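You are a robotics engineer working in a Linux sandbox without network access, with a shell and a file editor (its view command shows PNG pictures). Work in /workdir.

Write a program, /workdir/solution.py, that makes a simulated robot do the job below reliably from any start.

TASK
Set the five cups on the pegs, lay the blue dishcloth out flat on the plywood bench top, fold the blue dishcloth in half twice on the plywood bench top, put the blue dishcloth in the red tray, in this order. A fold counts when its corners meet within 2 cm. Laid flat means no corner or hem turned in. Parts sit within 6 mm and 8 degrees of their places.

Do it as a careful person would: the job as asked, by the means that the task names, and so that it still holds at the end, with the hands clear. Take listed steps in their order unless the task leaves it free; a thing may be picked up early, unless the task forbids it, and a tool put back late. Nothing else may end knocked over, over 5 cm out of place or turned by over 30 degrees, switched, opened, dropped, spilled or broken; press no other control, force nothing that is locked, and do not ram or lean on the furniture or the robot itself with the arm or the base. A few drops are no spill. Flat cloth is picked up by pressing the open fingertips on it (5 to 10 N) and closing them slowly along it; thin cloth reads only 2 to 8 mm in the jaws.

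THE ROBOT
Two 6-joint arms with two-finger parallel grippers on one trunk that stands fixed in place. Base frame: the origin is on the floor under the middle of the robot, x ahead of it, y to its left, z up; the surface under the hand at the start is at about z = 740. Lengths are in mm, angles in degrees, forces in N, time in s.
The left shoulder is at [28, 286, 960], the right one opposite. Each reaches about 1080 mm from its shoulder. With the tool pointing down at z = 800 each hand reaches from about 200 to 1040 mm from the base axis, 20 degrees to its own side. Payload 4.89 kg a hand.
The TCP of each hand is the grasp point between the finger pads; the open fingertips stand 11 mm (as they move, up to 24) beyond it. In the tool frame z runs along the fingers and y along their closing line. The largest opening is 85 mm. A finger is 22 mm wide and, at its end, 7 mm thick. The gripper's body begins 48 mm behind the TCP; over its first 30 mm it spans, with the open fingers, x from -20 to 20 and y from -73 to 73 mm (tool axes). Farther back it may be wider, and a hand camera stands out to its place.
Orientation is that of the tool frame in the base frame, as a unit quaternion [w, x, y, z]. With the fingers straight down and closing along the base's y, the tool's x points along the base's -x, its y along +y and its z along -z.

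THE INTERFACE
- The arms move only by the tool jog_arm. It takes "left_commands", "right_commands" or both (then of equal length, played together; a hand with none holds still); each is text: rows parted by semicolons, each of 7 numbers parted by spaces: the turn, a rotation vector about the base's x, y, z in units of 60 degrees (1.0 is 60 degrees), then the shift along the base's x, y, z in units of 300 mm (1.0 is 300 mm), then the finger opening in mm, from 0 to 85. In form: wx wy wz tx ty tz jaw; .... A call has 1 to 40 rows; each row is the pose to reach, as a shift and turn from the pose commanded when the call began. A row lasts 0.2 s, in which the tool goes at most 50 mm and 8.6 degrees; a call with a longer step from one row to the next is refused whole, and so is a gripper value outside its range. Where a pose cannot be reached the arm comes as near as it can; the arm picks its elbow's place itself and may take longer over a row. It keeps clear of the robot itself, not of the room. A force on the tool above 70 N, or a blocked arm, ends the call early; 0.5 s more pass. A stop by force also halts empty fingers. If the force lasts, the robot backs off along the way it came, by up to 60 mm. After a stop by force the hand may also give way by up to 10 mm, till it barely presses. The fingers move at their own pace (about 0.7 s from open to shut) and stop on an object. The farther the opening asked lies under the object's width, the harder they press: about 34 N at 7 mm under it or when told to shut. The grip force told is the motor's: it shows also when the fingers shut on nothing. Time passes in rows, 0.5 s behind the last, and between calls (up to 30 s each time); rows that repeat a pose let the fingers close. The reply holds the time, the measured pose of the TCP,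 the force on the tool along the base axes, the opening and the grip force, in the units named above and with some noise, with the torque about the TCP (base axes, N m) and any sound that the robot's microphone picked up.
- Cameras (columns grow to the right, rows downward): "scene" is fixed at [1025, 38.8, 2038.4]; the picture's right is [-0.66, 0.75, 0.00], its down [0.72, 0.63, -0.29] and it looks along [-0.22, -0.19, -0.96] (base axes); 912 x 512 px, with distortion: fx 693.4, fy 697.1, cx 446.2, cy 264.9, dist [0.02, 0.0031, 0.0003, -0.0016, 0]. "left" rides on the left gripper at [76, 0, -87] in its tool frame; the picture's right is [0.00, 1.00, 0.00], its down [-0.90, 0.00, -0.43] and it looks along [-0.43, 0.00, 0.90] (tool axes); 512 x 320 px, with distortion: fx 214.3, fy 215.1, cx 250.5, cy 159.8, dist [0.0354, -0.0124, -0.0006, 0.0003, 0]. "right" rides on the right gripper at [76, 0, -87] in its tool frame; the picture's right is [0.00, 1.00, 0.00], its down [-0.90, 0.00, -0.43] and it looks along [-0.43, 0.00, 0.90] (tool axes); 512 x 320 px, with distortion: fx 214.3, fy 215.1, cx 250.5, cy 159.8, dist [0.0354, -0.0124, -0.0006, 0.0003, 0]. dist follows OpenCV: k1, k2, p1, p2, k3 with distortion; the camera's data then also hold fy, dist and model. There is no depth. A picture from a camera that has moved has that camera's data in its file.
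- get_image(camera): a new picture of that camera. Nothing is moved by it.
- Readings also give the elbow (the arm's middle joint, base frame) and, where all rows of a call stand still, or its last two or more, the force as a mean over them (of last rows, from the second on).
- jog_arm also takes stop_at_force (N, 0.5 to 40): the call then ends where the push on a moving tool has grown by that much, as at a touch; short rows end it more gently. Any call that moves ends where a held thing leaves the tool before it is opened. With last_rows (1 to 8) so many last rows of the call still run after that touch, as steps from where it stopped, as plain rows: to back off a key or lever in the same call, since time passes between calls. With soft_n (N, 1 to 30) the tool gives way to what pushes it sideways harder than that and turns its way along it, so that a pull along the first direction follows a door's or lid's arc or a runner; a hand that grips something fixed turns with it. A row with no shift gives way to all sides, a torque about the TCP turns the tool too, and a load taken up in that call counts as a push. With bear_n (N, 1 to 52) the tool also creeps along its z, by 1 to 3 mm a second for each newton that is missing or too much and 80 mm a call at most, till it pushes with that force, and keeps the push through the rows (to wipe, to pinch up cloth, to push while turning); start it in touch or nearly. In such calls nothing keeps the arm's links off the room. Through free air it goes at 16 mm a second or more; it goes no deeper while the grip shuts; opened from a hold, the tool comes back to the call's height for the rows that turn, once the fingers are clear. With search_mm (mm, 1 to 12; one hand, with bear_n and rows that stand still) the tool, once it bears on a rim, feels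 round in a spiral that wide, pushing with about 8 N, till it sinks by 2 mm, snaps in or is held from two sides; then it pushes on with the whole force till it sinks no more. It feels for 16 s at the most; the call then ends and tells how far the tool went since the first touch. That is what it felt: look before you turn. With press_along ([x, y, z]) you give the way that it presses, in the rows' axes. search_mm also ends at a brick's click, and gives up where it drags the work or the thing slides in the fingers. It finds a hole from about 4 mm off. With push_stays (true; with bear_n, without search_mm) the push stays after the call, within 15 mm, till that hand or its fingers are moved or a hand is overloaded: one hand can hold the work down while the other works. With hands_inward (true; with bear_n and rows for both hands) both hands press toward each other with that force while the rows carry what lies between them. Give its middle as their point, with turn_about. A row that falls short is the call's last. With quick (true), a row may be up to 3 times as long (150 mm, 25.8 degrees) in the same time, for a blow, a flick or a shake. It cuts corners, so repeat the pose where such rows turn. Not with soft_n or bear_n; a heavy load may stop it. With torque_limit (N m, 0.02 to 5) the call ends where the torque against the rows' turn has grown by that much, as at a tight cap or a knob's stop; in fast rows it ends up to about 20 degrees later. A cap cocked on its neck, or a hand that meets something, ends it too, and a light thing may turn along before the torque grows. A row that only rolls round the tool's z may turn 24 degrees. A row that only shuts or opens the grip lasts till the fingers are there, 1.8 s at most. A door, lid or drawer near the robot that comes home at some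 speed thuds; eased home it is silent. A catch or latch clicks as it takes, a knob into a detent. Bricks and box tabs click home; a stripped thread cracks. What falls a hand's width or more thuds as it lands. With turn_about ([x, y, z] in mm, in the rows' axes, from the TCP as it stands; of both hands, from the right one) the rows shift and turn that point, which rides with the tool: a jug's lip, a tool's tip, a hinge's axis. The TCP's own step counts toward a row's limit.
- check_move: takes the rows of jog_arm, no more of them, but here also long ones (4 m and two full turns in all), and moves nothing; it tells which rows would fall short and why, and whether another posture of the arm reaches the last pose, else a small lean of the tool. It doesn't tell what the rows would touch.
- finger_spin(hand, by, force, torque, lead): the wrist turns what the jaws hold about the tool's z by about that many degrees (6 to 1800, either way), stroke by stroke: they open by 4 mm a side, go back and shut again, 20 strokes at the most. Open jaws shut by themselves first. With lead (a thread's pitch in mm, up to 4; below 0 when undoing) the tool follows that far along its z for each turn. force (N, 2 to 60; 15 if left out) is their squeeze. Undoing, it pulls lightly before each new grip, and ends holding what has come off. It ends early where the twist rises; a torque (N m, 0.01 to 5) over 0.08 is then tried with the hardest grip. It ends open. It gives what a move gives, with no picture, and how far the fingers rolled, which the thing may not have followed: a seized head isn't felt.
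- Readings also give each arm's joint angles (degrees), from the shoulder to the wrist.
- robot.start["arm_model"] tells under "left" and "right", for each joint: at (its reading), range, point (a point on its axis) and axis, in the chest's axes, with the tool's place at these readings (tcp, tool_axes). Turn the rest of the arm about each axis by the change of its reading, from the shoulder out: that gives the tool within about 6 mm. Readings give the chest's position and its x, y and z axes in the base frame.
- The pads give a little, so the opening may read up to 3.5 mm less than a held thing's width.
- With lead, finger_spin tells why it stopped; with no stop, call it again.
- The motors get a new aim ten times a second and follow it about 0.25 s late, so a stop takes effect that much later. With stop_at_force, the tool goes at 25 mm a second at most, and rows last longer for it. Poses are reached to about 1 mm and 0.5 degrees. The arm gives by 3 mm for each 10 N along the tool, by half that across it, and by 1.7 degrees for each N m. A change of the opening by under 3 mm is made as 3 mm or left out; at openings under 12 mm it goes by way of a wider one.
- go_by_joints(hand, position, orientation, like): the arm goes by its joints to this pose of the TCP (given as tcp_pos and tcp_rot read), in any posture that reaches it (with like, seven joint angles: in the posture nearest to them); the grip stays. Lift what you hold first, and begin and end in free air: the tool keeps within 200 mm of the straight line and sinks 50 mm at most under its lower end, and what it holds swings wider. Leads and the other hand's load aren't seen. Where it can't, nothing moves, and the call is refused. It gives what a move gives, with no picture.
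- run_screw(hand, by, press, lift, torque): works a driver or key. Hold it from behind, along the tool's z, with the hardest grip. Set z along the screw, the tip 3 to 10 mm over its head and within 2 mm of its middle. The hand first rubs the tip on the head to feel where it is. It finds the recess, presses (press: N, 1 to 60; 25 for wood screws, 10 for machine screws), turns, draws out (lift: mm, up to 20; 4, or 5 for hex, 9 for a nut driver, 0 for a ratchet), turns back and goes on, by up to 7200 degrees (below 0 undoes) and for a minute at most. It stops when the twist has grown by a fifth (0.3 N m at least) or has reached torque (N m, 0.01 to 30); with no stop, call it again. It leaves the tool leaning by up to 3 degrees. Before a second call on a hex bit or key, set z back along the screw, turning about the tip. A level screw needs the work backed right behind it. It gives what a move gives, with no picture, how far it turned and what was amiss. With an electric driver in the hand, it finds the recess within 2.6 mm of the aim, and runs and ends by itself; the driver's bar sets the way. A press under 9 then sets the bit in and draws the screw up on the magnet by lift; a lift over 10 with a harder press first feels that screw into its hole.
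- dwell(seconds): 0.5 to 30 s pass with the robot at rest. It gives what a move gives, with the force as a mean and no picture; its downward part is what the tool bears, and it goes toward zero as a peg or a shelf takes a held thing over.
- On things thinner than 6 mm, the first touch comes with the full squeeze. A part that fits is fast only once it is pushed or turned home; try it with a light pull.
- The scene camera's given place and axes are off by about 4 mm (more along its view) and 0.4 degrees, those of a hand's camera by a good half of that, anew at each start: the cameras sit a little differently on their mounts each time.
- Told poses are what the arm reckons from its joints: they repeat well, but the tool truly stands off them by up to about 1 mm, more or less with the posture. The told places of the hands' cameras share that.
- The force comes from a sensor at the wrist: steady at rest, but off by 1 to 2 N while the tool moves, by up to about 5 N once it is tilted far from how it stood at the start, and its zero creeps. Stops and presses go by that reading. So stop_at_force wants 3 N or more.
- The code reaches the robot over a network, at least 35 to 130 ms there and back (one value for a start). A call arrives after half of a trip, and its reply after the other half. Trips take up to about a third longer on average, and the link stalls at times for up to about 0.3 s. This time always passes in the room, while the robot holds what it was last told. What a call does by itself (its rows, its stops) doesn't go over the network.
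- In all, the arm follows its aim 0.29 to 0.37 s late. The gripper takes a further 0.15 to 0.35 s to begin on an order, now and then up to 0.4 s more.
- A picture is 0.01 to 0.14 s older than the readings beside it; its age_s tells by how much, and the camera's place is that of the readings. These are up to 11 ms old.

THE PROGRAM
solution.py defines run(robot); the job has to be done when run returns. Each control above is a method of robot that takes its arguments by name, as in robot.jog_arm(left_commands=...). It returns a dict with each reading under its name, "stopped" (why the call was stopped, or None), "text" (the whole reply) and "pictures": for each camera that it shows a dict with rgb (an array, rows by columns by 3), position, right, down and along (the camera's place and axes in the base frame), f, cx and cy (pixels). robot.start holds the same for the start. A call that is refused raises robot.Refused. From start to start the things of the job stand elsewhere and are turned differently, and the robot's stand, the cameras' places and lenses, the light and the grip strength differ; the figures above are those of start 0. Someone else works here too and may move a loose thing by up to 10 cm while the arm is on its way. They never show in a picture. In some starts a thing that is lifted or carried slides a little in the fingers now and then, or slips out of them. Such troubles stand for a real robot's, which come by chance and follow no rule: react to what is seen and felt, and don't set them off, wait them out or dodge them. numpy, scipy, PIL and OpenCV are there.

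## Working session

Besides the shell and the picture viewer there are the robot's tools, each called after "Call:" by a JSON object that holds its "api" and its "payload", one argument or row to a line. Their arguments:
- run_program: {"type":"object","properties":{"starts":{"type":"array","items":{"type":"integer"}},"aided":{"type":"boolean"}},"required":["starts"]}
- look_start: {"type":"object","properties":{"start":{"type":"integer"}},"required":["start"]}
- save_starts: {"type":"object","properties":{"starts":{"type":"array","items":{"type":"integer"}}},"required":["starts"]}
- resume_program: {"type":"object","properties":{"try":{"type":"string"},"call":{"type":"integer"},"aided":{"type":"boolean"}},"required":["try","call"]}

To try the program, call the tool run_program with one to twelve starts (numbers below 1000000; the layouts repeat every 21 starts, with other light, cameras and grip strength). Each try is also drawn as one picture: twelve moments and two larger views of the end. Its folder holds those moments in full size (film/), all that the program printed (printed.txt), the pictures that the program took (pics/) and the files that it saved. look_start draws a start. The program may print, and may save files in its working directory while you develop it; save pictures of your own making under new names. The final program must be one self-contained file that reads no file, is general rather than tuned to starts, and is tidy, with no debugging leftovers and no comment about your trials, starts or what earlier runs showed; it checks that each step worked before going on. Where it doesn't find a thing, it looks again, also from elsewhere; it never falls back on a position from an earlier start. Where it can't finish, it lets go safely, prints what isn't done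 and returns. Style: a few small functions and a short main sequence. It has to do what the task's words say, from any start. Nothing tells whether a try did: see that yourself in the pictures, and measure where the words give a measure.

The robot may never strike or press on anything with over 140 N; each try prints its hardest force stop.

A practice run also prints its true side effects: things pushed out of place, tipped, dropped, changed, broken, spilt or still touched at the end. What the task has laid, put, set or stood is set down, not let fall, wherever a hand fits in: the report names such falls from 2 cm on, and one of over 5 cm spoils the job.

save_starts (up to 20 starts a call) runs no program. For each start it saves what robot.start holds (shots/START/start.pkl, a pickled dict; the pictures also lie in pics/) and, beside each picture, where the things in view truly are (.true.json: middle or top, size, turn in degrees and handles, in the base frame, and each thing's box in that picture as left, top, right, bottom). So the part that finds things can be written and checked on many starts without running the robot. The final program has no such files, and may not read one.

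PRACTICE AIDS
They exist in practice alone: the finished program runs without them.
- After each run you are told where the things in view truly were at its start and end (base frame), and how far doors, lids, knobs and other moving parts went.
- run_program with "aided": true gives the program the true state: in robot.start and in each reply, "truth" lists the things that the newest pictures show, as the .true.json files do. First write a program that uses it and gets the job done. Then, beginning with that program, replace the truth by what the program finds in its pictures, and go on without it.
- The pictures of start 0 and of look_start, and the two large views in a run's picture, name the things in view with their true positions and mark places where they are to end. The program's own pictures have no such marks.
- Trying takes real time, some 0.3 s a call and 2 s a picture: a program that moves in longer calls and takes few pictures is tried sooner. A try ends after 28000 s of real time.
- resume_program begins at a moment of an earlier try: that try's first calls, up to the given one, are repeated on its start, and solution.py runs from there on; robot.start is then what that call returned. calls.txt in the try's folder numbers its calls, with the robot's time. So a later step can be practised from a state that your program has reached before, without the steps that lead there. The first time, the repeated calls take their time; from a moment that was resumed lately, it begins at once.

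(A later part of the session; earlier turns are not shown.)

```bash
cd /workdir; ls; ls dev src; wc -l src/*.py; cat dev/mk.sh; cat dev/m6.py; cat dev/m5.py
```

```text
dev
pics
runs
shots
solution.py
src
start0
dev:
common.py
e1.py
e10.py
e11.py
e12.py
e13.py
e14.py
e15.py
e16.py
e17.py
e18.py
e19.py
e2.py
e20.py
e21.py
e22.py
e3.py
e4.py
e5.py
e6.py
e7.py
e8.py
e9.py
f1.py
f2.py
fe.py
fs.py
geo.py
kin.py
last.sh
lg.sh
lib0.py
m0.png
m1.png
m1.py
m2.png
m2.py
m3.png
m3.py
m4.py
m5.py
m6.py
mk.sh
mont.py
off.py
old_e_handle.py
old_g_fold.py
pd.py
pp.py
r.sh
r2.sh
sh.py
show.py
sum.sh
t1.py
t2.py
t3.py
t4.py
t5.py
t6.py
v.py
wrap.py
x1.py
x2.py
x3.py
x4.py
x5.py
x6.py
x7.py
z.png
z.py
z1.png
z2.png
z2.py
z_0.png
z_1.png

src:
a_core.py
b_find.py
c_cups.py
d_see.py
e_handle.py
f_hem.py
g_spread.py
h_fold.py
i_tray.py
j_lane.py
z_main.py
  298 src/a_core.py
  110 src/b_find.py
  142 src/c_cups.py
   99 src/d_see.py
  107 src/e_handle.py
   69 src/f_hem.py
  146 src/g_spread.py
   56 src/h_fold.py
   33 src/i_tray.py
   65 src/j_lane.py
   56 src/z_main.py
 1181 total
#!/bin/bash
# mk.sh final | mk.sh common.py [dev files]   (dev builds wrap z_main's run unless a dev file defines its own)
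cd /workdir
if [ "$1" = final ]; then cat src/[a-z]_*.py | grep -v '# dev$' > solution.py
else cat src/[a-z]_*.py dev/wrap.py "${@/#/dev/}" > solution.py; fi
python3 -c "import ast;ast.parse(open('solution.py').read())"; python3 -m pyflakes solution.py 2>/dev/null | grep -v "redefinition\|multiple imports" | head
def pat(rig,xy,yaw,jaw,force):
    rig.travel("right", pose(xy, 32, yaw, jaw=jaw), over=60)
    rig.touch("right", 50, force); log('pat',round(rig.pose('right')[2]-BENCH,1),rig.reading['right_wrist_force'])
    rig.go("right", changed(rig.pose("right"), rise=45), step=15)
_f1,_f2,_st=fold_once,fold_again,stow
def fold_once(rig,lane,cloth):
    c=_f1(rig,lane,cloth)
    if not is_folded(c,SIDE): return c
    S(rig,c,'pre1'); a,b,cc,d=c.corners(); u=unit(d-cc); v=unit(b-cc)
    if int(rig.robot.start['pictures']['scene']['cx']*10)%2:
        log('crease')
        for k in (45,146,247): pat(rig,cc+k*u+9*v,yaw_closing(u),62,10)
    for q in (a,b): pat(rig,q+14*unit(c.middle-q),yaw_closing(u),0,5)
    return survey(rig,c.middle)
def corner(rig,c,name):
    if not is_folded(c,SIDE/2): return c
    S(rig,c,name); q=c.corners()[1]; pat(rig,q+16*unit(c.middle-q),45,0,6)
    return survey(rig,c.middle)
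def fold_again(rig,lane,c): return corner(rig,_f2(rig,lane,c),'pre2')
def stow(rig,lane,c): return corner(rig,_st(rig,lane,c),'pre3')
run=dev(run)
run=dev(run)
```

```bash
cd /workdir; cat src/z_main.py src/h_fold.py src/i_tray.py
```

```text
# ---------------------------------------------------------------- the job

STEPS = ("setting the cups on the pegs", "laying the dishcloth out flat", "the first fold", "the second fold",
         "putting the dishcloth in the tray")


def steps_done(rig, lane, cloth, tried):
    """How many of the steps tried so far stand, by the cloth's look."""
    in_lane = cloth.middle[1] < lane.left
    S(rig, cloth, ('', '', 'flat', 'fold1', 'fold2', 'tray')[tried])  # dev
    if tried >= 4 and is_folded(cloth, SIDE / 2):
        return 4 if in_lane else 5 if is_in_tray(rig, cloth) else 1
    if tried >= 3 and is_folded(cloth, SIDE) and in_lane:
        return 3
    return 2 if tried == 2 else 1


def cloth_steps(rig, lane):
    """Takes the cloth through its steps, going back where one has come undone; yields how many steps stand."""
    cloth, done = survey(rig), 1
    for _ in range(24):
        cloth = (spread, fold_once, fold_again, stow)[done - 1](rig, lane, cloth)
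        done = steps_done(rig, lane, cloth, done + 1)
        yield done
        if done == len(STEPS):
            return


def tidy_up(rig, home):
    """Lets go of whatever is held, brings the drainer home if it was moved and takes the hands away."""
    for hand in filter(rig.holds, HANDS):
        put_down(rig, hand)
    rig.rest(*HANDS)
    if home is not None:
        rack = set_cups(rig, search(rig, find_rack, "drainer"))
        if norm(slide_rack(rig, rack, home[:2])[:2] - home[:2]) > 25:
            print("Not done: putting the drainer back.")
        rig.rest(*HANDS)


def run(robot):
    rig, home, done = Rig(robot), None, 0
    try:
        home = set_cups(rig, search(rig, find_rack, "drainer"))
        done = 1
        for done in cloth_steps(rig, Lane(rig, home)):
            pass
    except (Stuck, robot.Refused) as trouble:
        print(f"Stopped: {trouble}.")
    try:
        tidy_up(rig, home)
    except (Stuck, robot.Refused) as trouble:
        print(f"Could not tidy up: {trouble}.")
    print("Not done: " + ", ".join(STEPS[done:]) + "." if done < len(STEPS) else "Done.")


# ---------------------------------------------------------------- folding

def fold(rig, lane, cloth, bite, thickness, spare=0):
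    """Hangs the cloth by its near corners, draws its lower half over the edge and lays the upper half back on it."""
    hem = Hem(rig, lane, cloth, bite)
    hem.carry((-10, 40, 55), (60, 110, 40), (100, 230, 35), (50, 310, 35), (-55, 310, 35), *[(-55, 205, 35)] * 4)
    hem.carry((40, 205, 35), (140, 172, 35), (210, 122, 35), (137, 108, 35), step=15)
    lower = Cloth(Plan([rig.picture(hand) for hand in HANDS],
                       (lane.edge - 30, hem.y - 230), (lane.edge + 130, hem.y + 230), thickness))
    if not lower.found or abs(norm(np.subtract(*lower.ends(TO_ROBOT))) - hem.width) > 40:
        raise Slipped
    left, right = lower.ends(TO_ROBOT)
    log('bottom', left, right, CORN(rig))  # dev
    right = right + (spare, 0)
    middle, turn = (left + right) / 2, np.clip(bearing(left - right) - 90, -15, 15)
    both(rig, *[hem.at(middle + out * heading(turn), height + thickness, tilt, turn)
                for out, height, tilt in ((48, 62, 45), (10, 22, 55), (0, 13, 55))], step=10)
    MID(rig); log('held', CORN(rig))  # dev
    let_go(rig, 30, 9)
    return middle + (70, 0)


def swing(rig, lane, strip):
    """Turns the strip, which lies across, about its left end till it points away from the robot."""
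    pivot = strip.middle + 72 * heading(strip.turn + 90)
    way = [(pivot + min(1, 3 * share) * np.array([18, -38]) + 182 * heading(angle), angle)
           for share, angle in zip(np.linspace(0, 1, 13), np.linspace(strip.turn - 90, 0, 13))]
    slide(rig, *way, (way[-1][0] + (35, 0), 0))
    return pivot + (110, -38)


def lies_across(strip):
    near, right = sides_of(strip.corners())[:2]
    return near > right


def is_folded(cloth, length):
    """Whether the cloth's layers cover each other in a rectangle of this length and half the cloth's width."""
    sides = np.array([SIDE / 2, SIDE / 2, length, length])
    excess = np.sort(sides_of(cloth.corners())) - sides
    return (abs(excess - 2) < 8 + 0.025 * sides).all() and cloth.shortfalls().max() < 8.5 and cloth.area > 0.93 * length * SIDE / 2


def fold_once(rig, lane, cloth):
    return attempt(fold, rig, lane, cloth, 19, 2, 4)


def fold_again(rig, lane, strip):
    for _ in range(3):
        if lies_across(strip):
            strip = attempt(swing, rig, lane, strip)
    strip = stage(rig, lane, pull_ashore(rig, lane, strip), slack=4, aside=12)
    S(rig, strip, 'swung')  # dev
    return attempt(fold, rig, lane, strip, 21, 7) if is_folded(strip, SIDE) and not lies_across(strip) else strip


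# ---------------------------------------------------------------- the tray

def inspect_tray(rig):
    """The tray's place, seen from close by."""
    tray = search(rig, find_tray, "tray")
    close = find_tray(rig.look("right", tray[:2] + 30 * TO_ROBOT, 300))
    return tray if close is None else close


def lay_in_tray(rig, lane, packet):
    """Hangs the packet by its near corners, lands its far side in the tray and lays it down toward the robot."""
    tray = inspect_tray(rig)
    hem = Hem(rig, lane, stage(rig, lane, survey(rig, packet.middle), slack=6), 24)

    def over_tray(*way):
        return [hem.at(placed([out, 0], tray), height, tilt, tray[2]) for out, height, tilt in way]

    hem.carry((-10, 40, 55), (60, 120, 40), (130, 220, 35))
    carry(rig, *over_tray((62, 214, 35), *[(62, 154, 35)] * 6))
    both(rig, *over_tray((62, 132, 35), (32, 104, 35), (-47, 49, 40), (-69, 24, 42)), step=10)
    let_go(rig, 26, 12)
    return tray[:2]


def stow(rig, lane, packet):
    return attempt(lay_in_tray, rig, lane, packet)


def is_in_tray(rig, cloth):
    tray = inspect_tray(rig)
    return abs(turned(cloth.corners() - tray[:2], -tray[2])).max() < TRAY / 2 - 3
```

```bash
cd /workdir; cat src/a_core.py src/b_find.py src/c_cups.py
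```

```text
"""Sets the cups on their pegs, then spreads the dishcloth, folds it twice and puts it in the tray.

Places are in the base frame, in mm and degrees. A hand's pose is a vector of seven numbers: the
place of its fingertips (3), its yaw, its lean (2: where the fingers point, in degrees) and its opening.
"""
from itertools import chain

import cv2
import numpy as np
from scipy import ndimage, optimize
from scipy.spatial.transform import Rotation

BENCH = 740.0
WORK_AREA = ((560, -780), (1190, 340))
WOOD_TINT = (0.14, 0, -0.24)    # the logarithms of the bench's red, green and blue over its green
TIP = 24.0                      # shut fingertips beyond the TCP
HANDS = ("left", "right")
ARM_AXIS = {"left": np.array([60.0, 420.0]), "right": np.array([60.0, -420.0])}
REST = {"left": (500, 230, 960), "right": (480, -560, 960)}


class Stuck(Exception):
    """A step could not be done."""


class Slipped(Exception):
    """A hand has missed the cloth or lost it."""


# ---------------------------------------------------------------- geometry

def norm(v):
    return float(np.linalg.norm(v))


def unit(v):
    return np.asarray(v, float) / max(norm(v), 1e-9)


def heading(degrees):
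    return np.array([np.cos(np.radians(degrees)), np.sin(np.radians(degrees))])


def bearing(v):
    return float(np.degrees(np.arctan2(v[1], v[0])))


def left_of(v):
    return np.array([-v[1], v[0]])


def wrap(degrees, period=360, near=0):
    return near + (degrees - near + period / 2) % period - period / 2


def yaw_closing(direction, near=0):
    """The yaw nearest to `near` at which the fingers close along this direction."""
    return wrap(bearing(direction) - 90, 180, near)


def turned(points, degrees):
    u = heading(degrees)
    return np.asarray(points, float) @ np.array([u, left_of(u)])


def pose(xy, height, yaw=0, lean=(0, 0), jaw=0):
    return np.array([xy[0], xy[1], BENCH + height, yaw, lean[0], lean[1], jaw], float)


def changed(p, shift=(0, 0), rise=0, jaw=None):
    return np.r_[p[:2] + shift, p[2] + rise, p[3:6], p[6] if jaw is None else jaw]


def leaning(lean):
    return Rotation.from_rotvec([lean[1], -lean[0], 0], degrees=True).as_matrix()


def axes(p):
    return leaning(p[4:6]) @ Rotation.from_euler("z", p[3], degrees=True).as_matrix() @ np.diag([-1.0, 1, -1])


def in_reach(hand, p):
    z = axes(p)[:, 2]
    wrist = p[:3] - (242 + TIP) * z - np.r_[ARM_AXIS[hand], 960]
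    aside = np.degrees(np.arcsin(min(1, 134 / norm(wrist[:2]))))
    ahead = heading(bearing(wrist) + (aside if hand == "left" else -aside))
    wrist -= 100 * unit(np.cross(z, np.r_[left_of(ahead), 0]))
    return np.hypot(wrist[:2] @ ahead, wrist[2]) < 803


def reaching(hand, p, toward=None):
    """The pose, leant outward just as far as the arm needs to get there."""
    outward = unit(p[:2] - ARM_AXIS[hand]) if toward is None else toward
    p = p.copy()
    while not in_reach(hand, p) and p[4:6] @ outward < 60:
        p[4:6] += outward
    return p


# ---------------------------------------------------------------- the robot

class Rig:
    """The robot, moved by poses."""

    def __init__(self, robot):
        self.robot, self.reading = robot, robot.start
        self.jaw = {hand: min(85.0, self.gap(hand)) for hand in ARM_AXIS}
        self.squint = dict.fromkeys(ARM_AXIS, 0.0)      # by how much each hand's camera sees things too near
        self.gains = {camera: white_balance(shot) for camera, shot in robot.start["pictures"].items()}

    def gap(self, hand):
        return self.reading[hand + "_finger_gap"]

    def tool(self, hand):
        w, x, y, z = self.reading[hand + "_tcp_rot"]
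        return np.array(self.reading[hand + "_tcp_pos"]), Rotation.from_quat([x, y, z, w]).as_matrix()

    def holds(self, hand):
        return self.gap(hand) > self.jaw[hand] * 1.04 + 1

    def easy_yaw(self, hand):
        """The yaw at which the wrist is in the middle of its range."""
        return self.reading[hand + "_joint angles"][0]

    def pose(self, hand):
        tcp, frame = self.tool(hand)
        lean = unit(frame[:2, 2]) * np.degrees(np.arccos(np.clip(-frame[2, 2], -1, 1)))
        yaw = bearing(leaning(lean).T @ frame[:, 1]) - 90
        return np.r_[tcp + TIP * frame[:, 2], wrap(yaw, 360, self.easy_yaw(hand)), lean, self.jaw[hand]]

    def text(self, hand, rows):
        tcp, frame = self.tool(hand)
        lines = []
        for p in rows:
            turn = Rotation.from_matrix(axes(p) @ frame.T).as_rotvec(degrees=True)
            shift = p[:3] - TIP * axes(p)[:, 2] - tcp
            lines.append(" ".join(f"{v:.5f}" for v in (*turn / 60, *shift / 300, np.clip(p[6], 0, 85))))
        return ";".join(lines)

    def play(self, rows, **options):
        """Plays one pose a row for each hand named; tells whether all were played."""
        for first in range(0, len(next(iter(rows.values()))), 40):
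            part = {hand: poses[first:first + 40] for hand, poses in rows.items()}
            self.reading = self.robot.jog_arm(
                **{hand + "_commands": self.text(hand, poses) for hand, poses in part.items()}, **options)
            self.jaw.update({hand: poses[-1][6] for hand, poses in part.items()})
            if self.reading["stopped"]:
                return False
        return True

    def move(self, ways, step=40, **options):
        """Takes the hands together through their lists of poses, `step` mm a row."""
        now = {hand: self.pose(hand) for hand in ways}
        rows = {hand: [] for hand in ways}
        for stage in zip(*ways.values()):
            goal = {hand: reaching(hand, p) for hand, p in zip(ways, stage)}
            count = max(max(norm(d[:3]) / step, (abs(d[3]) + norm(d[4:6])) / 7.5, 1)
                        for d in (goal[hand] - now[hand] for hand in ways))
            for hand in ways:
                now[hand][6] = goal[hand][6]
                rows[hand] += list(np.linspace(now[hand], goal[hand], int(np.ceil(count)) + 1)[1:])
            now = goal
        return self.play(rows, **options)

    def go(self, hand, *poses, **options):
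        return self.move({hand: poses}, **options)

    def travel(self, hand, goal, *then, over=120):
        """Goes to the goal from above, at least `over` mm over the bench on the way."""
        now = self.pose(hand)
        way = [changed(p, rise=BENCH + over - p[2]) for p in (now, goal) if p[2] < BENCH + over - 3]
        if not self.go(hand, *way, goal, *then) and "left the tool" not in self.reading["stopped"]:
            raise Stuck(f"the {hand} hand was stopped on its way")

    def touch(self, hand, depth, force=3):
        """Lowers the hand by `depth` at most; tells whether it met something."""
        return not self.go(hand, changed(self.pose(hand), rise=-depth), step=4, stop_at_force=force)

    def grip(self, jaw, *hands):
        self.play({hand: [changed(self.pose(hand), jaw=jaw)] * 2 for hand in hands})

    def rest(self, *hands):
        for hand in hands:
            if norm(self.pose(hand)[:3] - REST[hand]) > 20:
                self.travel(hand, pose(REST[hand], REST[hand][2] - BENCH, jaw=self.jaw[hand]))

    def picture(self, camera):
        shot = self.robot.get_image(camera=camera)["pictures"][camera]
        return Picture(shot, None if camera == "scene" else self.gap(camera), self.gains[camera])

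    def look(self, hand, xy, height, yaw=0, jaw=85):
        """A picture of this place from `height` mm over it, or aslant where the arm is too short for that."""
        p = pose(xy, 0, yaw, -12 * heading(yaw), jaw)
        stand_off = axes(p).T @ [0, 0, height] - [76, 0, -87 - TIP]
        for _ in range(50):
            p[:3] = np.r_[xy, BENCH] + axes(p) @ stand_off
            if in_reach(hand, p):
                break
            p[4:6] += unit(xy - ARM_AXIS[hand])
        self.travel(hand, p, p, over=min(120, p[2] - BENCH))
        picture = self.picture(hand)
        picture.eye[:2] += self.squint[hand] * heading(yaw)
        return picture


# ---------------------------------------------------------------- pictures

class Picture:
    """A camera's picture, with what the fingers hide marked as unseen."""

    def __init__(self, shot, gap=None, gains=1):
        self.shot, self.rgb = shot, np.clip(shot["rgb"] * gains, 0, 255).astype(np.uint8, order="C")
        self.eye = np.array(shot["position"], float)
        self.frame = np.array([shot["right"], shot["down"], shot["along"]], float)
        self.seen = np.ones(self.rgb.shape[:2], np.uint8)
        if gap is not None:
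            row, column = np.indices(self.seen.shape)
            aside = np.abs(column - shot["cx"]) - gap * 0.85
            self.seen[(aside > -8) & (row > 172 + 0.55 * np.maximum(aside - 40, 0)) | (row > 290)] = 0
        self.seen[:2] = self.seen[:, :2] = self.seen[:, -2:] = 0

    def project(self, points):
        d = (np.asarray(points, float) - self.eye) @ self.frame.T
        depth = np.maximum(d[..., 2], 0.3 * np.hypot(d[..., 0], d[..., 1]))
        x, y = d[..., 0] / depth, d[..., 1] / depth
        k1, k2, p1, p2, k3 = self.shot["dist"]
        r = np.minimum(x * x + y * y, 2.5)
        gain = 1 + r * (k1 + r * (k2 + r * k3))
        return np.stack([self.shot["cx"] + self.shot["f"] * (x * gain + 2 * p1 * x * y + p2 * (r + 2 * x * x)),
                         self.shot["cy"] + self.shot["fy"] * (y * gain + p1 * (r + 2 * y * y) + 2 * p2 * x * y)], -1)

    def plan(self, low, high, height=1, cell=1.0):
        return Plan([self], low, high, height, cell)

    def around(self, xy, radius, height=1, cell=1.0):
        return self.plan(np.subtract(xy, radius), np.add(xy, radius), height, cell)


def white_balance(shot):
    """The factors for red, green and blue that take a camera's colour cast away, judged by the bench's wood."""
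    plan = Picture(shot).plan(*WORK_AREA, cell=4)
    lit = plan.seen & plan.on_bench & (plan.g > 4.4)
    return np.exp([np.clip(tint - np.median((channel - plan.g)[lit]), -0.25, 0.25) if lit.any() else 0
                   for tint, channel in zip(WOOD_TINT, (plan.r, plan.g, plan.b))])


class Plan:
    """Pictures redrawn as one top view of a level plane: rows run along x, columns along y."""

    def __init__(self, pictures, low, high, height=1, cell=1.0):
        self.low, self.cell = np.array(low, float), cell
        self.xy = np.stack(np.meshgrid(*[np.arange(a, b, cell) for a, b in zip(low, high)], indexing="ij"), -1)
        points = np.dstack([self.xy, np.full(self.xy.shape[:2], BENCH + height)])
        self.rgb, nearest = np.zeros(points.shape, np.uint8), np.full(points.shape[:2], np.inf)
        for picture in pictures:
            pixels = picture.project(points).astype(np.float32)
            away = np.linalg.norm(points - picture.eye, axis=-1)
            better = (cv2.remap(picture.seen, pixels, None, cv2.INTER_NEAREST) > 0) & (away < nearest)
            self.rgb[better], nearest[better] = cv2.remap(picture.rgb, pixels, None, cv2.INTER_CUBIC)[better], away[better]
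        self.seen, self.on_bench = np.isfinite(nearest), self.xy[..., 0] > WORK_AREA[0][0] + 28
        self.r, self.g, self.b = np.moveaxis(np.log(cv2.GaussianBlur(self.rgb.astype(np.float32), (0, 0), 0.8) + 6), 2, 0)
        self.wood = self.seen & (self.r - self.b > 0.2) & (self.r - self.b < 0.8) & (abs(self.r - self.g - 0.18) < 0.17)

    def at(self, layer, points):
        index = np.moveaxis((np.asarray(points) - self.low) / self.cell, -1, 0)
        return ndimage.map_coordinates(np.asarray(layer, np.float32), index, order=1)

    def blobs(self, mask, least):
        """The connected parts of at least `least` square mm, the largest first."""
        labels, count = ndimage.label(mask)
        sizes = np.bincount(labels.ravel(), minlength=count + 1)[1:] * self.cell ** 2
        return [labels == k + 1 for k in np.argsort(-sizes) if sizes[k] >= least]

    def opened(self, mask, size):
        return cv2.morphologyEx(mask.astype(np.uint8), cv2.MORPH_OPEN, self.disc(size)) > 0

    def grown(self, mask, size):
        return cv2.dilate(mask.astype(np.uint8), self.disc(2 * size)) > 0

    def closed(self, mask, size):
        return cv2.morphologyEx(mask.astype(np.uint8), cv2.MORPH_CLOSE, self.disc(size)) > 0

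    def disc(self, size):
        return cv2.getStructuringElement(cv2.MORPH_ELLIPSE, (int(size / self.cell) | 1,) * 2)

    def green(self):
        return self.seen & (self.g - self.r > 0.08) & (self.g - self.b > 0.16)

    def red(self):
        return self.seen & (self.r - self.g > 0.42) & (self.r - self.b > 0.42) & (self.g - self.b < 0.3)

    def paleness(self):
        """0 on the wood, 1 on what is white."""
        tint = self.r - self.b
        wood = np.median(tint[self.wood]) if self.wood.any() else 0.45
        bright = self.g > (np.median(self.g[self.wood]) if self.wood.any() else 5) - 0.6
        return np.clip((wood - tint - 0.08) / 0.2, 0, 1) * (tint > -0.25) * bright * self.seen


# ---------------------------------------------------------------- the rigid things

CUP_HEIGHT, CUP_MOUTH, CUP_BASE = 40, 21, 16
DOWN = np.array([0, 0, -1.0])
RACK = (275, 60, 12)            # the drainer's board
PEG_PITCH = 55
TRAY = 214


def box_outline(size, out=0):
    """Points spaced along a rectangle's outline, `out` mm outside it."""
    a, b = size[0] / 2, size[1] / 2
    along, across = np.linspace(3 - a, a - 3, 60), np.linspace(3 - b, b - 3, 28)
    return np.vstack([np.c_[along, np.full_like(along, s * (b + out))] for s in (1, -1)]
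                     + [np.c_[np.full_like(across, s * (a + out)), across] for s in (1, -1)])


def placed(points, place):
    """Points given in a thing's own axes, with the thing at x, y and turn."""
    return turned(points, place[2]) + place[:2]


def fit_box(plan, layer, size, turns):
    """Where a rectangle of about this size best covers the layer: x, y and turn, and how well."""
    coarse = cv2.resize(layer.astype(np.float32), None, fx=plan.cell / 4, fy=plan.cell / 4, interpolation=cv2.INTER_AREA)
    reach = np.arange(-44, 45) * 4.0
    grid = np.stack(np.meshgrid(reach, reach, indexing="ij"), -1)
    best = (-np.inf, None)
    for turn in turns:
        beyond = np.maximum(abs(grid @ heading(turn)) - size[0] / 2, abs(grid @ heading(turn + 90)) - size[1] / 2)
        kernel = ((beyond < 0) * 1.0 - ((beyond > 2) & (beyond < 18))).astype(np.float32)
        score = cv2.filter2D(coarse, -1, kernel, borderType=cv2.BORDER_CONSTANT)
        index = np.unravel_index(score.argmax(), score.shape)
        if score[index] > best[0]:
            best = score[index], np.r_[plan.low + 4 * np.array(index) + 2, turn, 1]
    inside, outside = (np.vstack([box_outline(size, s * d) for d in (1, 3, 5, 7)]) for s in (-1, 1))

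    def misfit(place):
        scale = np.clip(place[3], 0.95, 1.05)
        return plan.at(layer, placed(outside * scale, place)).mean() - plan.at(layer, placed(inside * scale, place)).mean()

    found = optimize.minimize(misfit, best[1], method="Nelder-Mead",
                              options={"initial_simplex": best[1] + np.vstack([np.zeros(4), np.diag([4, 4, 2, 0.02])])})
    return found.x[:3], -found.fun


def find_rack(picture, near=None):
    plan = picture.plan(*WORK_AREA, RACK[2] - 2, 2) if near is None else picture.around(near[:2], 260, RACK[2] - 2)
    turns = range(0, 180, 4) if near is None else near[2] + np.arange(-32, 33, 4)
    known = plan.seen & ~plan.grown(plan.green(), 2)
    place, fit = fit_box(plan, (plan.paleness() - 0.5) * known, RACK, turns)
    return place if fit > 0.3 else None


def find_tray(picture):
    """The tray's x, y and turn."""
    plan = picture.plan(*WORK_AREA, 20, 2)
    red = ndimage.binary_fill_holes(plan.closed(plan.red() & (plan.xy[..., 0] > 620), 6))
    for blob in plan.blobs(plan.opened(red, 14), 20000):
        centre, size, turn = cv2.minAreaRect(plan.xy[blob].astype(np.float32))
        if TRAY - 29 < min(size) and max(size) < TRAY + 36:
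            return np.r_[centre, wrap(turn, 90)]
    return None


def find_edge(picture):
    """The x of the bench's near edge, in a picture taken from over the bench."""
    plan = picture.plan(picture.eye[:2] - (200, 120), picture.eye[:2] + (30, 120), 0)
    if plan.wood[-60:].mean() < 0.2:
        return None
    colour = np.dstack([plan.r, plan.g, plan.b])
    alike = np.exp(-((colour - np.median(colour[-60:][plan.wood[-60:]], axis=0)) ** 2).sum(-1) / 0.5).mean(1)
    rise = np.convolve(alike, np.repeat([1, -1], 12), "valid")
    return plan.low[0] + rise.argmax() + 11.5 if rise.max() > 3 else None


def cup_outline(picture, xy, mouth):
    """The outline of a cup at this place with its mouth that way, in a plan at its half height."""
    middle, across = np.r_[xy, BENCH + CUP_HEIGHT / 2], unit(np.cross(mouth, (1, 1, 1)))
    ring = np.array([heading(angle) for angle in range(0, 360, 15)]) @ [across, np.cross(mouth, across)]
    rays = np.vstack([mouth * CUP_HEIGHT / 2 + CUP_MOUTH * ring, CUP_BASE * ring - mouth * CUP_HEIGHT / 2]) + middle - picture.eye
    flat = picture.eye[:2] + rays[:, :2] * (middle[2] - picture.eye[2]) / rays[:, 2:]
    return cv2.convexHull(flat.astype(np.float32))[:, 0]


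def fit_cup(picture, points, mouth):
    """How badly a cup with its mouth that way matches these points of a plan, and where it would be."""
    xy = middle = points.mean(0)
    for _ in range(3):
        outline = cup_outline(picture, xy, mouth)
        moments = cv2.moments(outline)
        xy = xy + middle - np.array([moments["m10"], moments["m01"]]) / moments["m00"]
    ways = np.array([heading(angle) for angle in range(0, 360, 10)]).T
    excess = (points @ ways).max(0) - (outline @ ways).max(0)
    return excess.std() + 0.3 * abs(excess.mean()), xy


def find_cups(picture, low=WORK_AREA[0], high=WORK_AREA[1]):
    """The cups that are seen whole and alone: the place of each and the way of its mouth."""
    plan = picture.plan(low, high, CUP_HEIGHT / 2)
    mouths = [DOWN, -DOWN] + [np.r_[heading(angle), 0] for angle in range(0, 360, 10)]
    cups = []
    for blob in plan.blobs(plan.opened(plan.green(), 9), 700):
        if blob.sum() < 3000 and plan.seen[plan.grown(blob, 8) & ~blob].mean() > 0.85 and plan.on_bench[blob].mean() > 0.4:
            fits = [(*fit_cup(picture, plan.xy[blob], mouth), mouth) for mouth in mouths]
            misfit, xy, mouth = min(fits, key=lambda fit: fit[0] + 0.3 * (fit[2] is not DOWN))
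            if misfit < 3.5:
                cups.append((xy, mouth))
    return cups

# ---------------------------------------------------------------- the cups

def overviews(rig):
    """Pictures of the bench: from the fixed camera first, then from a hand at several places."""
    rig.rest(*HANDS)
    yield rig.picture("scene")
    for xy in ((720, -220), (900, -130), (880, -450), (700, -480), (700, 30)):
        yield rig.look("right", xy, 350)


def search(rig, finder, name):
    for picture in overviews(rig):
        found = finder(picture)
        if found is not None:
            return found
    raise Stuck(f"the {name} was not found")


def pegs_of(rack):
    return sorted(placed([(k * PEG_PITCH, 0) for k in range(-2, 3)], rack), key=lambda xy: -xy[1])


def inspect_rack(rig, hand, rack, jaw=85):
    """The drainer's place, seen from close by, and its free pegs from left to right."""
    for _ in range(3):
        picture = rig.look(hand, rack[:2], 200, wrap(rack[2] - 90, 180), jaw)
        found = find_rack(picture, rack)
        if found is not None and norm(found[:2] - rack[:2]) < 30:
            tops = picture.around(found[:2], 160, RACK[2] + CUP_HEIGHT)
            ring = np.array([8 * heading(a) for a in range(0, 360, 45)])
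            return found, [peg for peg in pegs_of(found) if tops.at(tops.green(), peg + ring).mean() < 0.6]
        rack = found if found is not None else search(rig, find_rack, "drainer")
    raise Stuck("the drainer could not be seen from close by")


def loose(cups, rack):
    return [(xy, mouth) for xy, mouth in cups if min(norm(xy - peg) for peg in pegs_of(rack)) > 32]


def freest_yaw(picture, xy, near):
    """The yaw at which the open fingers keep farthest from the cup's neighbours."""
    plan = picture.around(xy, 90)
    others = plan.opened(plan.seen & ~plan.wood & plan.on_bench, 5)
    others &= np.linalg.norm(plan.xy - xy, axis=-1) > 29
    room = np.minimum(ndimage.distance_transform_edt(~others), 18) if others.any() else np.ones(others.shape)
    fingers = [(a, s * b) for a in (-11, 0, 11) for b in (31, 38, 46) for s in (1, -1)]
    knuckles = [(a, b) for a in (-15, 0, 15) for b in (-66, -56, 56, 66)]

    def merit(yaw):
        low, high = (plan.at(room, placed(part, np.r_[xy, yaw])).min() for part in (fingers, knuckles))
        return low + 0.3 * high - abs(yaw - near) / 90

    return max(near - np.sign(near) * np.arange(0, 180, 10), key=merit)


def seating_yaw(hand, rack):
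    return wrap(rack[2], 180, 75 if hand == "right" else -75)


def take_cup(rig, hand, xy, rack):
    """Grips the cup that is near this place and lifts it; gives the way of its mouth, or None if it isn't held."""
    for _ in range(3):
        picture = rig.look(hand, xy, 200)
        cups = loose(find_cups(picture, xy - 170, xy + 170), rack)
        if not cups:
            return None
        aim, (xy, mouth) = xy, min(cups, key=lambda cup: norm(cup[0] - xy))
        if norm(xy - aim) < 25:
            break
    log('cup', xy, mouth)  # dev
    easy = rig.easy_yaw(hand)
    if mouth[2]:
        grasp = pose(xy, 14, freest_yaw(picture, xy, seating_yaw(hand, rack)), jaw=58)
    else:
        grasp = pose(xy, 7, easy + np.clip(wrap(bearing(-mouth) - easy), -163, 163), jaw=58)
    rig.travel(hand, changed(grasp, rise=42), over=88)
    if rig.go(hand, grasp, step=5, stop_at_force=5):
        rig.grip(28, hand)
        if 30 < rig.gap(hand) < 45:
            rig.go(hand, changed(rig.pose(hand), rise=96 if xy[1] > 0 else 60), step=25)
            return mouth if rig.holds(hand) else None
        rig.grip(58, hand)
    rig.go(hand, changed(grasp, rise=80))
    return None


def put_down(rig, hand, tilt=0):
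    """Sets the held thing down at the bench's front, tilted by so much: its side next to the camera goes down."""
    now = rig.pose(hand)
    xy = np.array([WORK_AREA[0][0] + 88, np.clip(now[1], -450, 30)])
    if rig.go(hand, changed(now, rise=30), pose(xy, 100, jaw=28), pose(xy, 75, 0, (tilt, 0), 28)):
        rig.touch(hand, 70)
        rig.grip(58, hand)
    rig.go(hand, changed(rig.pose(hand), rise=70), pose(xy, 130, jaw=58))


def seat_cup(rig, hand, rack, free):
    """Lowers the held cup over the leftmost free peg, or else puts it down."""
    for _ in range(2):
        above = pose(free[0], 74, seating_yaw(hand, rack), jaw=28)
        if not rig.go(hand, changed(above, rise=max(0, rig.pose(hand)[2] - above[2])), above, above):
            break
        rig.touch(hand, 54, force=4)
        if rig.pose(hand)[2] - BENCH < 42:
            rig.grip(50, hand)
            rig.go(hand, changed(rig.pose(hand), rise=60))
            break
        rig.go(hand, above)
        rack, free = inspect_rack(rig, hand, rack, jaw=28)
        if not free:
            break
    if rig.holds(hand):
        put_down(rig, hand)


def loose_cups(rig, rack):
    """The cups that aren't on pegs, from left to right."""
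    close = (rig.look("right", peg, 220) for peg in pegs_of(rack)[::2])
    for picture in chain(overviews(rig), close):
        if cups := loose(find_cups(picture), rack):
            return sorted((xy for xy, _ in cups), key=lambda xy: -xy[1])
    return []


def set_cups(rig, rack):
    """Sets every cup on a peg, turning those mouth down that have fallen over; gives the drainer's place."""
    for tries_left in range(6, -1, -1):
        rig.rest("left")
        rack, free = inspect_rack(rig, "right", rack)
        if not free:
            return rack
        for xy in loose_cups(rig, rack) if tries_left else ():
            hand = "right" if in_reach("right", pose(xy + 15, 100)) else "left"
            rig.rest("left" if hand == "right" else "right")
            rack, free = inspect_rack(rig, hand, rack)
            mouth = take_cup(rig, hand, xy, rack) if free else None
            if mouth is DOWN:
                seat_cup(rig, hand, rack, free)
            elif mouth is not None:
                put_down(rig, hand, 67)
    raise Stuck(f"{len(free)} of the pegs have no cup")
```

```bash
cd /workdir; cat src/d_see.py src/e_handle.py src/f_hem.py
```

```text
# ---------------------------------------------------------------- seeing the cloth

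SIDE = 292                      # the dishcloth's length and width
TO_ROBOT, TO_LEFT = np.array([-1.0, 0]), np.array([0, 1.0])


class Cloth:
    """The dishcloth as a plan shows it."""

    def __init__(self, plan):
        self.plan = plan
        coloured = plan.opened(plan.seen & (plan.b - plan.r > 0.12) & (plan.b - plan.g > 0.06) & (plan.b > 3.3), 2)
        pale = plan.opened((plan.paleness() > 0.5) & ~plan.green() & ~coloured, 5)
        stripes = pale & (plan.closed(coloured, 15) | plan.grown(coloured, 13) & plan.on_bench)
        parts = plan.blobs(plan.opened(plan.closed(coloured | stripes, 7), 5), 1500)
        deep_blue = (plan.b - plan.r > 0.6) & (plan.g - plan.r > 0.3)
        self.mask = max(parts, key=lambda part: (part & deep_blue).sum(), default=np.zeros_like(pale))
        self.found = (self.mask & deep_blue).sum() * plan.cell ** 2 > 800
        if self.found:
            self.mask = ndimage.binary_fill_holes(self.mask)
            self.white = self.mask & plan.opened((plan.g > np.median(plan.g[self.mask]) + 0.2) & (plan.b - plan.r < 0.45), 4)
            self.white &= plan.grown(pale, 4) | ~plan.grown(~self.mask, 4)
            self.points, self.outline = plan.xy[self.mask], plan.xy[self.mask & ~ndimage.binary_erosion(self.mask)]
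            self.middle, self.area = self.points.mean(0), len(self.points) * plan.cell ** 2
            self.cut = plan.xy[self.mask & plan.grown(~plan.seen, 6)]
            self.turn = wrap(cv2.minAreaRect(self.outline.astype(np.float32))[2], 90)

    def farthest(self, direction):
        return self.outline[np.argmax(self.outline @ direction)]

    def ends(self, side):
        """The outline's two tips on this side: the left and the right one, as seen from there."""
        return [self.farthest(side + sign * left_of(side)) for sign in (-1, 1)]

    def corners(self):
        """Where the outline's four edges would meet: near left, near right, far right, far left."""
        tips = np.array([self.farthest(heading(self.turn + angle)) for angle in (135, 225, 315, 45)])
        return np.array([crossing(self.edge(tip, tips[k - 1]), self.edge(tip, tips[k - 3])) for k, tip in enumerate(tips)])

    def edge(self, tip, toward):
        """The straight line along the outline from one tip toward the next: a point and a direction."""
        along, aside = turned(self.outline - tip, -bearing(toward - tip)).T
        stretch = self.outline[(along > 28) & (along < min(130, 0.8 * norm(toward - tip))) & (abs(aside) < 30)]
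        if len(stretch) < 10:
            return tip, unit(toward - tip)
        line = cv2.fitLine(stretch.astype(np.float32), cv2.DIST_L1, 0, 0.01, 0.01).ravel()
        return line[2:], line[:2]

    def shortfalls(self):
        """How far the outline stays from each of its corners."""
        return np.array([np.linalg.norm(self.outline - corner, axis=1).min() for corner in self.corners()])

    def square_front(self):
        """The way that the near edge faces."""
        a, b, c, d = self.corners()
        return 2 * left_of(a - b) + (a - d) + (b - c)

    def striped_side(self):
        """The side on which the longest white stripe lies."""
        stripes = self.plan.blobs(self.plan.closed(self.white, 10), 150)
        if not stripes:
            return TO_ROBOT
        points = max((self.plan.xy[stripe] for stripe in stripes), key=lambda points: len(points) * points.std(0).sum())
        across = np.linalg.eigh(np.cov(points.T))[1][:, 0]
        return across * np.sign((points.mean(0) - self.middle) @ across)


def crossing(first, second):
    steps = np.linalg.lstsq(np.c_[first[1], -second[1]], second[0] - first[0], rcond=0.05)[0]
    return first[0] + steps[0] * first[1]


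def sides_of(corners):
    return np.linalg.norm(corners - np.roll(corners, -1, 0), axis=1)


def cloth_place(picture):
    cloth = Cloth(picture.plan((480, -860), (1190, 340), 5, 3))
    return cloth.middle if cloth.found else None


def survey(rig, xy=None, height=300):
    """The whole cloth, seen by the right hand from as many places as that takes."""
    for _ in range(3):
        xy = search(rig, cloth_place, "dishcloth") if xy is None else xy
        pictures, aim = [], xy + 40 * TO_ROBOT
        for _ in range(4):
            pictures.append(rig.look("right", aim, height))
            cloth = Cloth(Plan(pictures, xy - 330, xy + 330, 3, 1.5))
            if not cloth.found:
                break
            if not len(cloth.cut):
                return cloth
            aim = max(cloth.cut, key=lambda point: min(norm(point - picture.eye[:2]) for picture in pictures))
            aim = (aim + 2 * np.median(cloth.cut[np.linalg.norm(cloth.cut - aim, axis=1) < 200], axis=0)) / 3
        xy = None
    raise Stuck("the dishcloth could not be seen whole")


# ---------------------------------------------------------------- handling the cloth

SIDEWAYS = {"left": 1, "right": -1}


def slide(rig, *way):
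    """Presses the open right hand lightly on the cloth and takes it through the (place, yaw) pairs."""
    at, yaw = way[0]
    rig.travel("right", pose(at, 65, yaw, jaw=70), pose(at, 20, yaw, jaw=70), over=90)
    rig.touch("right", 40)
    height = rig.pose("right")[2] - BENCH
    rig.go("right", *[pose(xy, height, yaw, jaw=70) for xy, yaw in way[1:]], step=12, bear_n=4, press_along=DOWN.tolist())
    rig.go("right", changed(rig.pose("right"), rise=30), changed(rig.pose("right"), rise=80), step=25)


def shift(rig, lane, cloth, by, turn=0):
    """Slides the cloth by so much and turns it about its middle, pulling near its leading edge."""
    def moved(xy):
        return cloth.middle + by + turned(xy - cloth.middle, turn)

    way = unit(by)
    depth = ndimage.distance_transform_edt(cloth.mask)[cloth.mask] * cloth.plan.cell
    spots = cloth.points[depth > min(55, 0.85 * depth.max())]
    ashore = np.minimum(spots[:, 0], moved(spots)[:, 0]) - lane.edge - 18 - 35 * abs(way[1])
    ahead, aside = turned(spots - cloth.middle, -bearing(way)).T
    lever = np.clip(-np.radians(turn) * cloth.points.var(0).sum() / (norm(by) + 10), -30, 30)
    at = spots[np.argmax(ahead - 2 * abs(aside - lever) + 9 * np.minimum(ashore, 0))]
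    yaw = yaw_closing(left_of(way), -turn / 2)
    round_the_rack = [((at[0], moved(at)[1]), yaw + turn)] if by[0] < -60 and by[1] < -10 else []
    slide(rig, (at, yaw), *round_the_rack, (moved(at), yaw + turn))


def pull_ashore(rig, lane, cloth):
    """Slides what hangs over the edge onto the bench."""
    for _ in range(3):
        if cloth.farthest(TO_ROBOT)[0] > lane.edge + 2:
            break
        by = np.array([np.clip(lane.edge + SIDE + 20 - cloth.farthest(-TO_ROBOT)[0], 45, 110), 0])
        shift(rig, lane, cloth, by)
        cloth = survey(rig, cloth.middle + 0.7 * by)
    return cloth


def stage(rig, lane, cloth, front=Cloth.square_front, slack=3, aside=0):
    """Slides the cloth into the corner between the bench's edge and the drainer, this side to the robot."""
    for _ in range(4):
        turn = wrap(180 - bearing(front(cloth)))
        points = cloth.middle + turned(cloth.outline - cloth.middle, turn)
        by = np.array([lane.edge + 22 - points[:, 0].min(), lane.left - aside - points[:, 1].max()])
        if abs(turn) < slack and -20 < by[0] < 14 and abs(by[1] - 3) < 13:
            break
        if norm(by) < 3 * abs(turn) < 60:
            by[0] += 3 * abs(turn)
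        shift(rig, lane, cloth, by, turn)
        cloth = pull_ashore(rig, lane, survey(rig, cloth.middle + by))
    return cloth


def both(rig, *stages, step=25):
    """Takes both hands through pairs of poses; tells whether they got there."""
    return rig.move(dict(zip(HANDS, zip(*stages))), step=step)


def carry(rig, *stages, step=25):
    """Takes the cloth along through pairs of poses."""
    if not (both(rig, *stages, step=step) and all(map(rig.holds, HANDS))):
        raise Slipped


def let_go(rig, back=0, rise=0):
    """Opens both hands a little, draws them so far back and lifts them."""
    held = [changed(rig.pose(hand), jaw=22) for hand in HANDS]
    both(rig, *[[changed(p, rise=rise) for p in held]] * 4)
    both(rig, [changed(p, -back * unit(p[4:6]), rise + 5) for p in held],
         [changed(p, -1.3 * back * unit(p[4:6]), 70) for p in held], step=12)
    rig.rest("left")


def left_reach(y, height):
    """How far out the left hand gets at this y."""
    return next((x for x in range(900, 600, -5)
                 if in_reach("left", pose((x, y), height, 0, 50 * unit(np.array([x, y]) - ARM_AXIS["left"])))), 600)


def lay_down(rig, lane):
    """Draws whatever the hands still hold onto the lane and lets go of it."""
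    now = [rig.pose(hand) for hand in HANDS]
    y = min(now[0][1], lane.left)
    by = np.array([min(left_reach(y, 55), lane.edge + SIDE + 10), y]) - now[0][:2]
    if by[1] < -30 and any(map(rig.holds, HANDS)):
        both(rig, *[[changed(p, share * by, BENCH + 260 - p[2]) for p in now] for share in (0, 1)])
    for _ in range(2):
        if not any(map(rig.holds, HANDS)) or both(rig, [changed(p, by, BENCH + 55 - p[2]) for p in now], step=15):
            break
    let_go(rig)


def attempt(action, rig, lane, *details):
    """Does something to the cloth, laying it down if it slips; gives the cloth as it then lies."""
    try:
        place = action(rig, lane, *details)
    except Slipped:
        log('SLIPPED', action.__name__, rig.robot.n, rig.gap('left'), rig.gap('right'))  # dev
        place = lay_down(rig, lane)
    return survey(rig, lane.middle if place is None else place)


# ---------------------------------------------------------------- holding the cloth by its hem

REACH_IN = 9                    # how near the fingertips come to the bench's edge


def slanted(hand, xy, height, turn, tilt, jaw=0):
    """A pose with one finger over the other, pointing across a near corner; the place is that of the lower fingertip."""
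    azimuth = turn - 45 * SIDEWAYS[hand]
    forward, upward = jaw / 2 * heading(tilt)
    return pose(xy + forward * heading(azimuth), height + upward, azimuth + 90 * SIDEWAYS[hand], tilt * heading(azimuth), jaw)


def overhang(rig, lane, cloth, length):
    """Slides the near end so far over the bench's edge; gives its corners, each seen from straight above."""
    turn = wrap(180 - bearing(cloth.square_front()))
    near = cloth.middle + turned(cloth.corners()[:2] - cloth.middle, turn)
    by = np.array([lane.edge - length - near[:, 0].mean(), 0])
    shift(rig, lane, cloth, by, turn)
    views = [Cloth(rig.look("right", corner + (8, 0), 170).around(corner, 90)) for corner in near + by]
    return np.array([view.ends(TO_ROBOT)[k] if view.found else (lane.edge, 0) for k, view in enumerate(views)])


def nip(rig, grips):
    """Takes the overhanging corners by their faces; tells whether both are held."""
    def stages(*steps):
        return [[slanted(hand, xy - back * heading(-45 * SIDEWAYS[hand]), height, 0, tilt, jaw) for hand, xy in zip(HANDS, grips)]
                for back, height, tilt, jaw in steps]

    for hand, above in zip(HANDS, *stages((60, 85, 40, 62))):
        rig.travel(hand, above, over=100)
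    both(rig, *stages((58, 10, 55, 62), (45, -34, 68, 62)))
    both(rig, *stages((-3, -34, 68, 62), (-3, -12, 68, 62), (-2, -5, 68, 56), (-1, 0, 68, 46)), step=12)
    both(rig, *stages(*[(0, 1, 68, jaw) for jaw in (36, 26, 16, 0, 0, 0, 0)]))
    return all(map(rig.holds, HANDS))


class Hem:
    """The cloth's near end, held at its corners by both hands."""

    def __init__(self, rig, lane, cloth, least):
        self.rig, self.edge = rig, lane.edge
        for length in (least, least + 3, least + 6):
            corners = overhang(rig, lane, cloth, length)
            grips = np.c_[[lane.edge - REACH_IN] * 2, corners[:, 1] + np.array([-1, 1]) * (length - 4)]
            seen = lane.edge - corners[:, 0]
            bites = np.maximum(seen, (seen + length) / 2) - REACH_IN        # a corner that droops looks shorter than it is
            self.y, self.width = corners[:, 1].mean(), norm(corners[0] - corners[1])
            self.offsets = np.c_[bites, grips[:, 1] - self.y]
            log('corners', corners.ravel(), 'bite', self.offsets[:, 0], CORN(rig))  # dev
            if seen.min() > least - 12:
                if nip(rig, grips):
                    MID(rig); log('nipped', rig.gap('left'), rig.gap('right'), CORN(rig))  # dev
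                    return
                let_go(rig, 40)
            cloth = stage(rig, lane, pull_ashore(rig, lane, survey(rig, cloth.middle)))
        raise Slipped

    def at(self, middle, height, tilt, turn=0):
        """The poses that hold the hem's middle at this place."""
        return [slanted(hand, middle + turned(offset - (0, SIDEWAYS[hand]), turn), height, turn, tilt)
                for hand, offset in zip(HANDS, self.offsets)]

    def carry(self, *way, step=25):
        """Takes the hem so far out from the bench's edge, so high and with the fingers so tilted."""
        limit = left_reach(self.y + self.offsets[0, 1], 120)
        carry(self.rig, *[self.at(np.array([min(self.edge + out, limit), self.y]), height, tilt)
                          for out, height, tilt in way], step=step)
```

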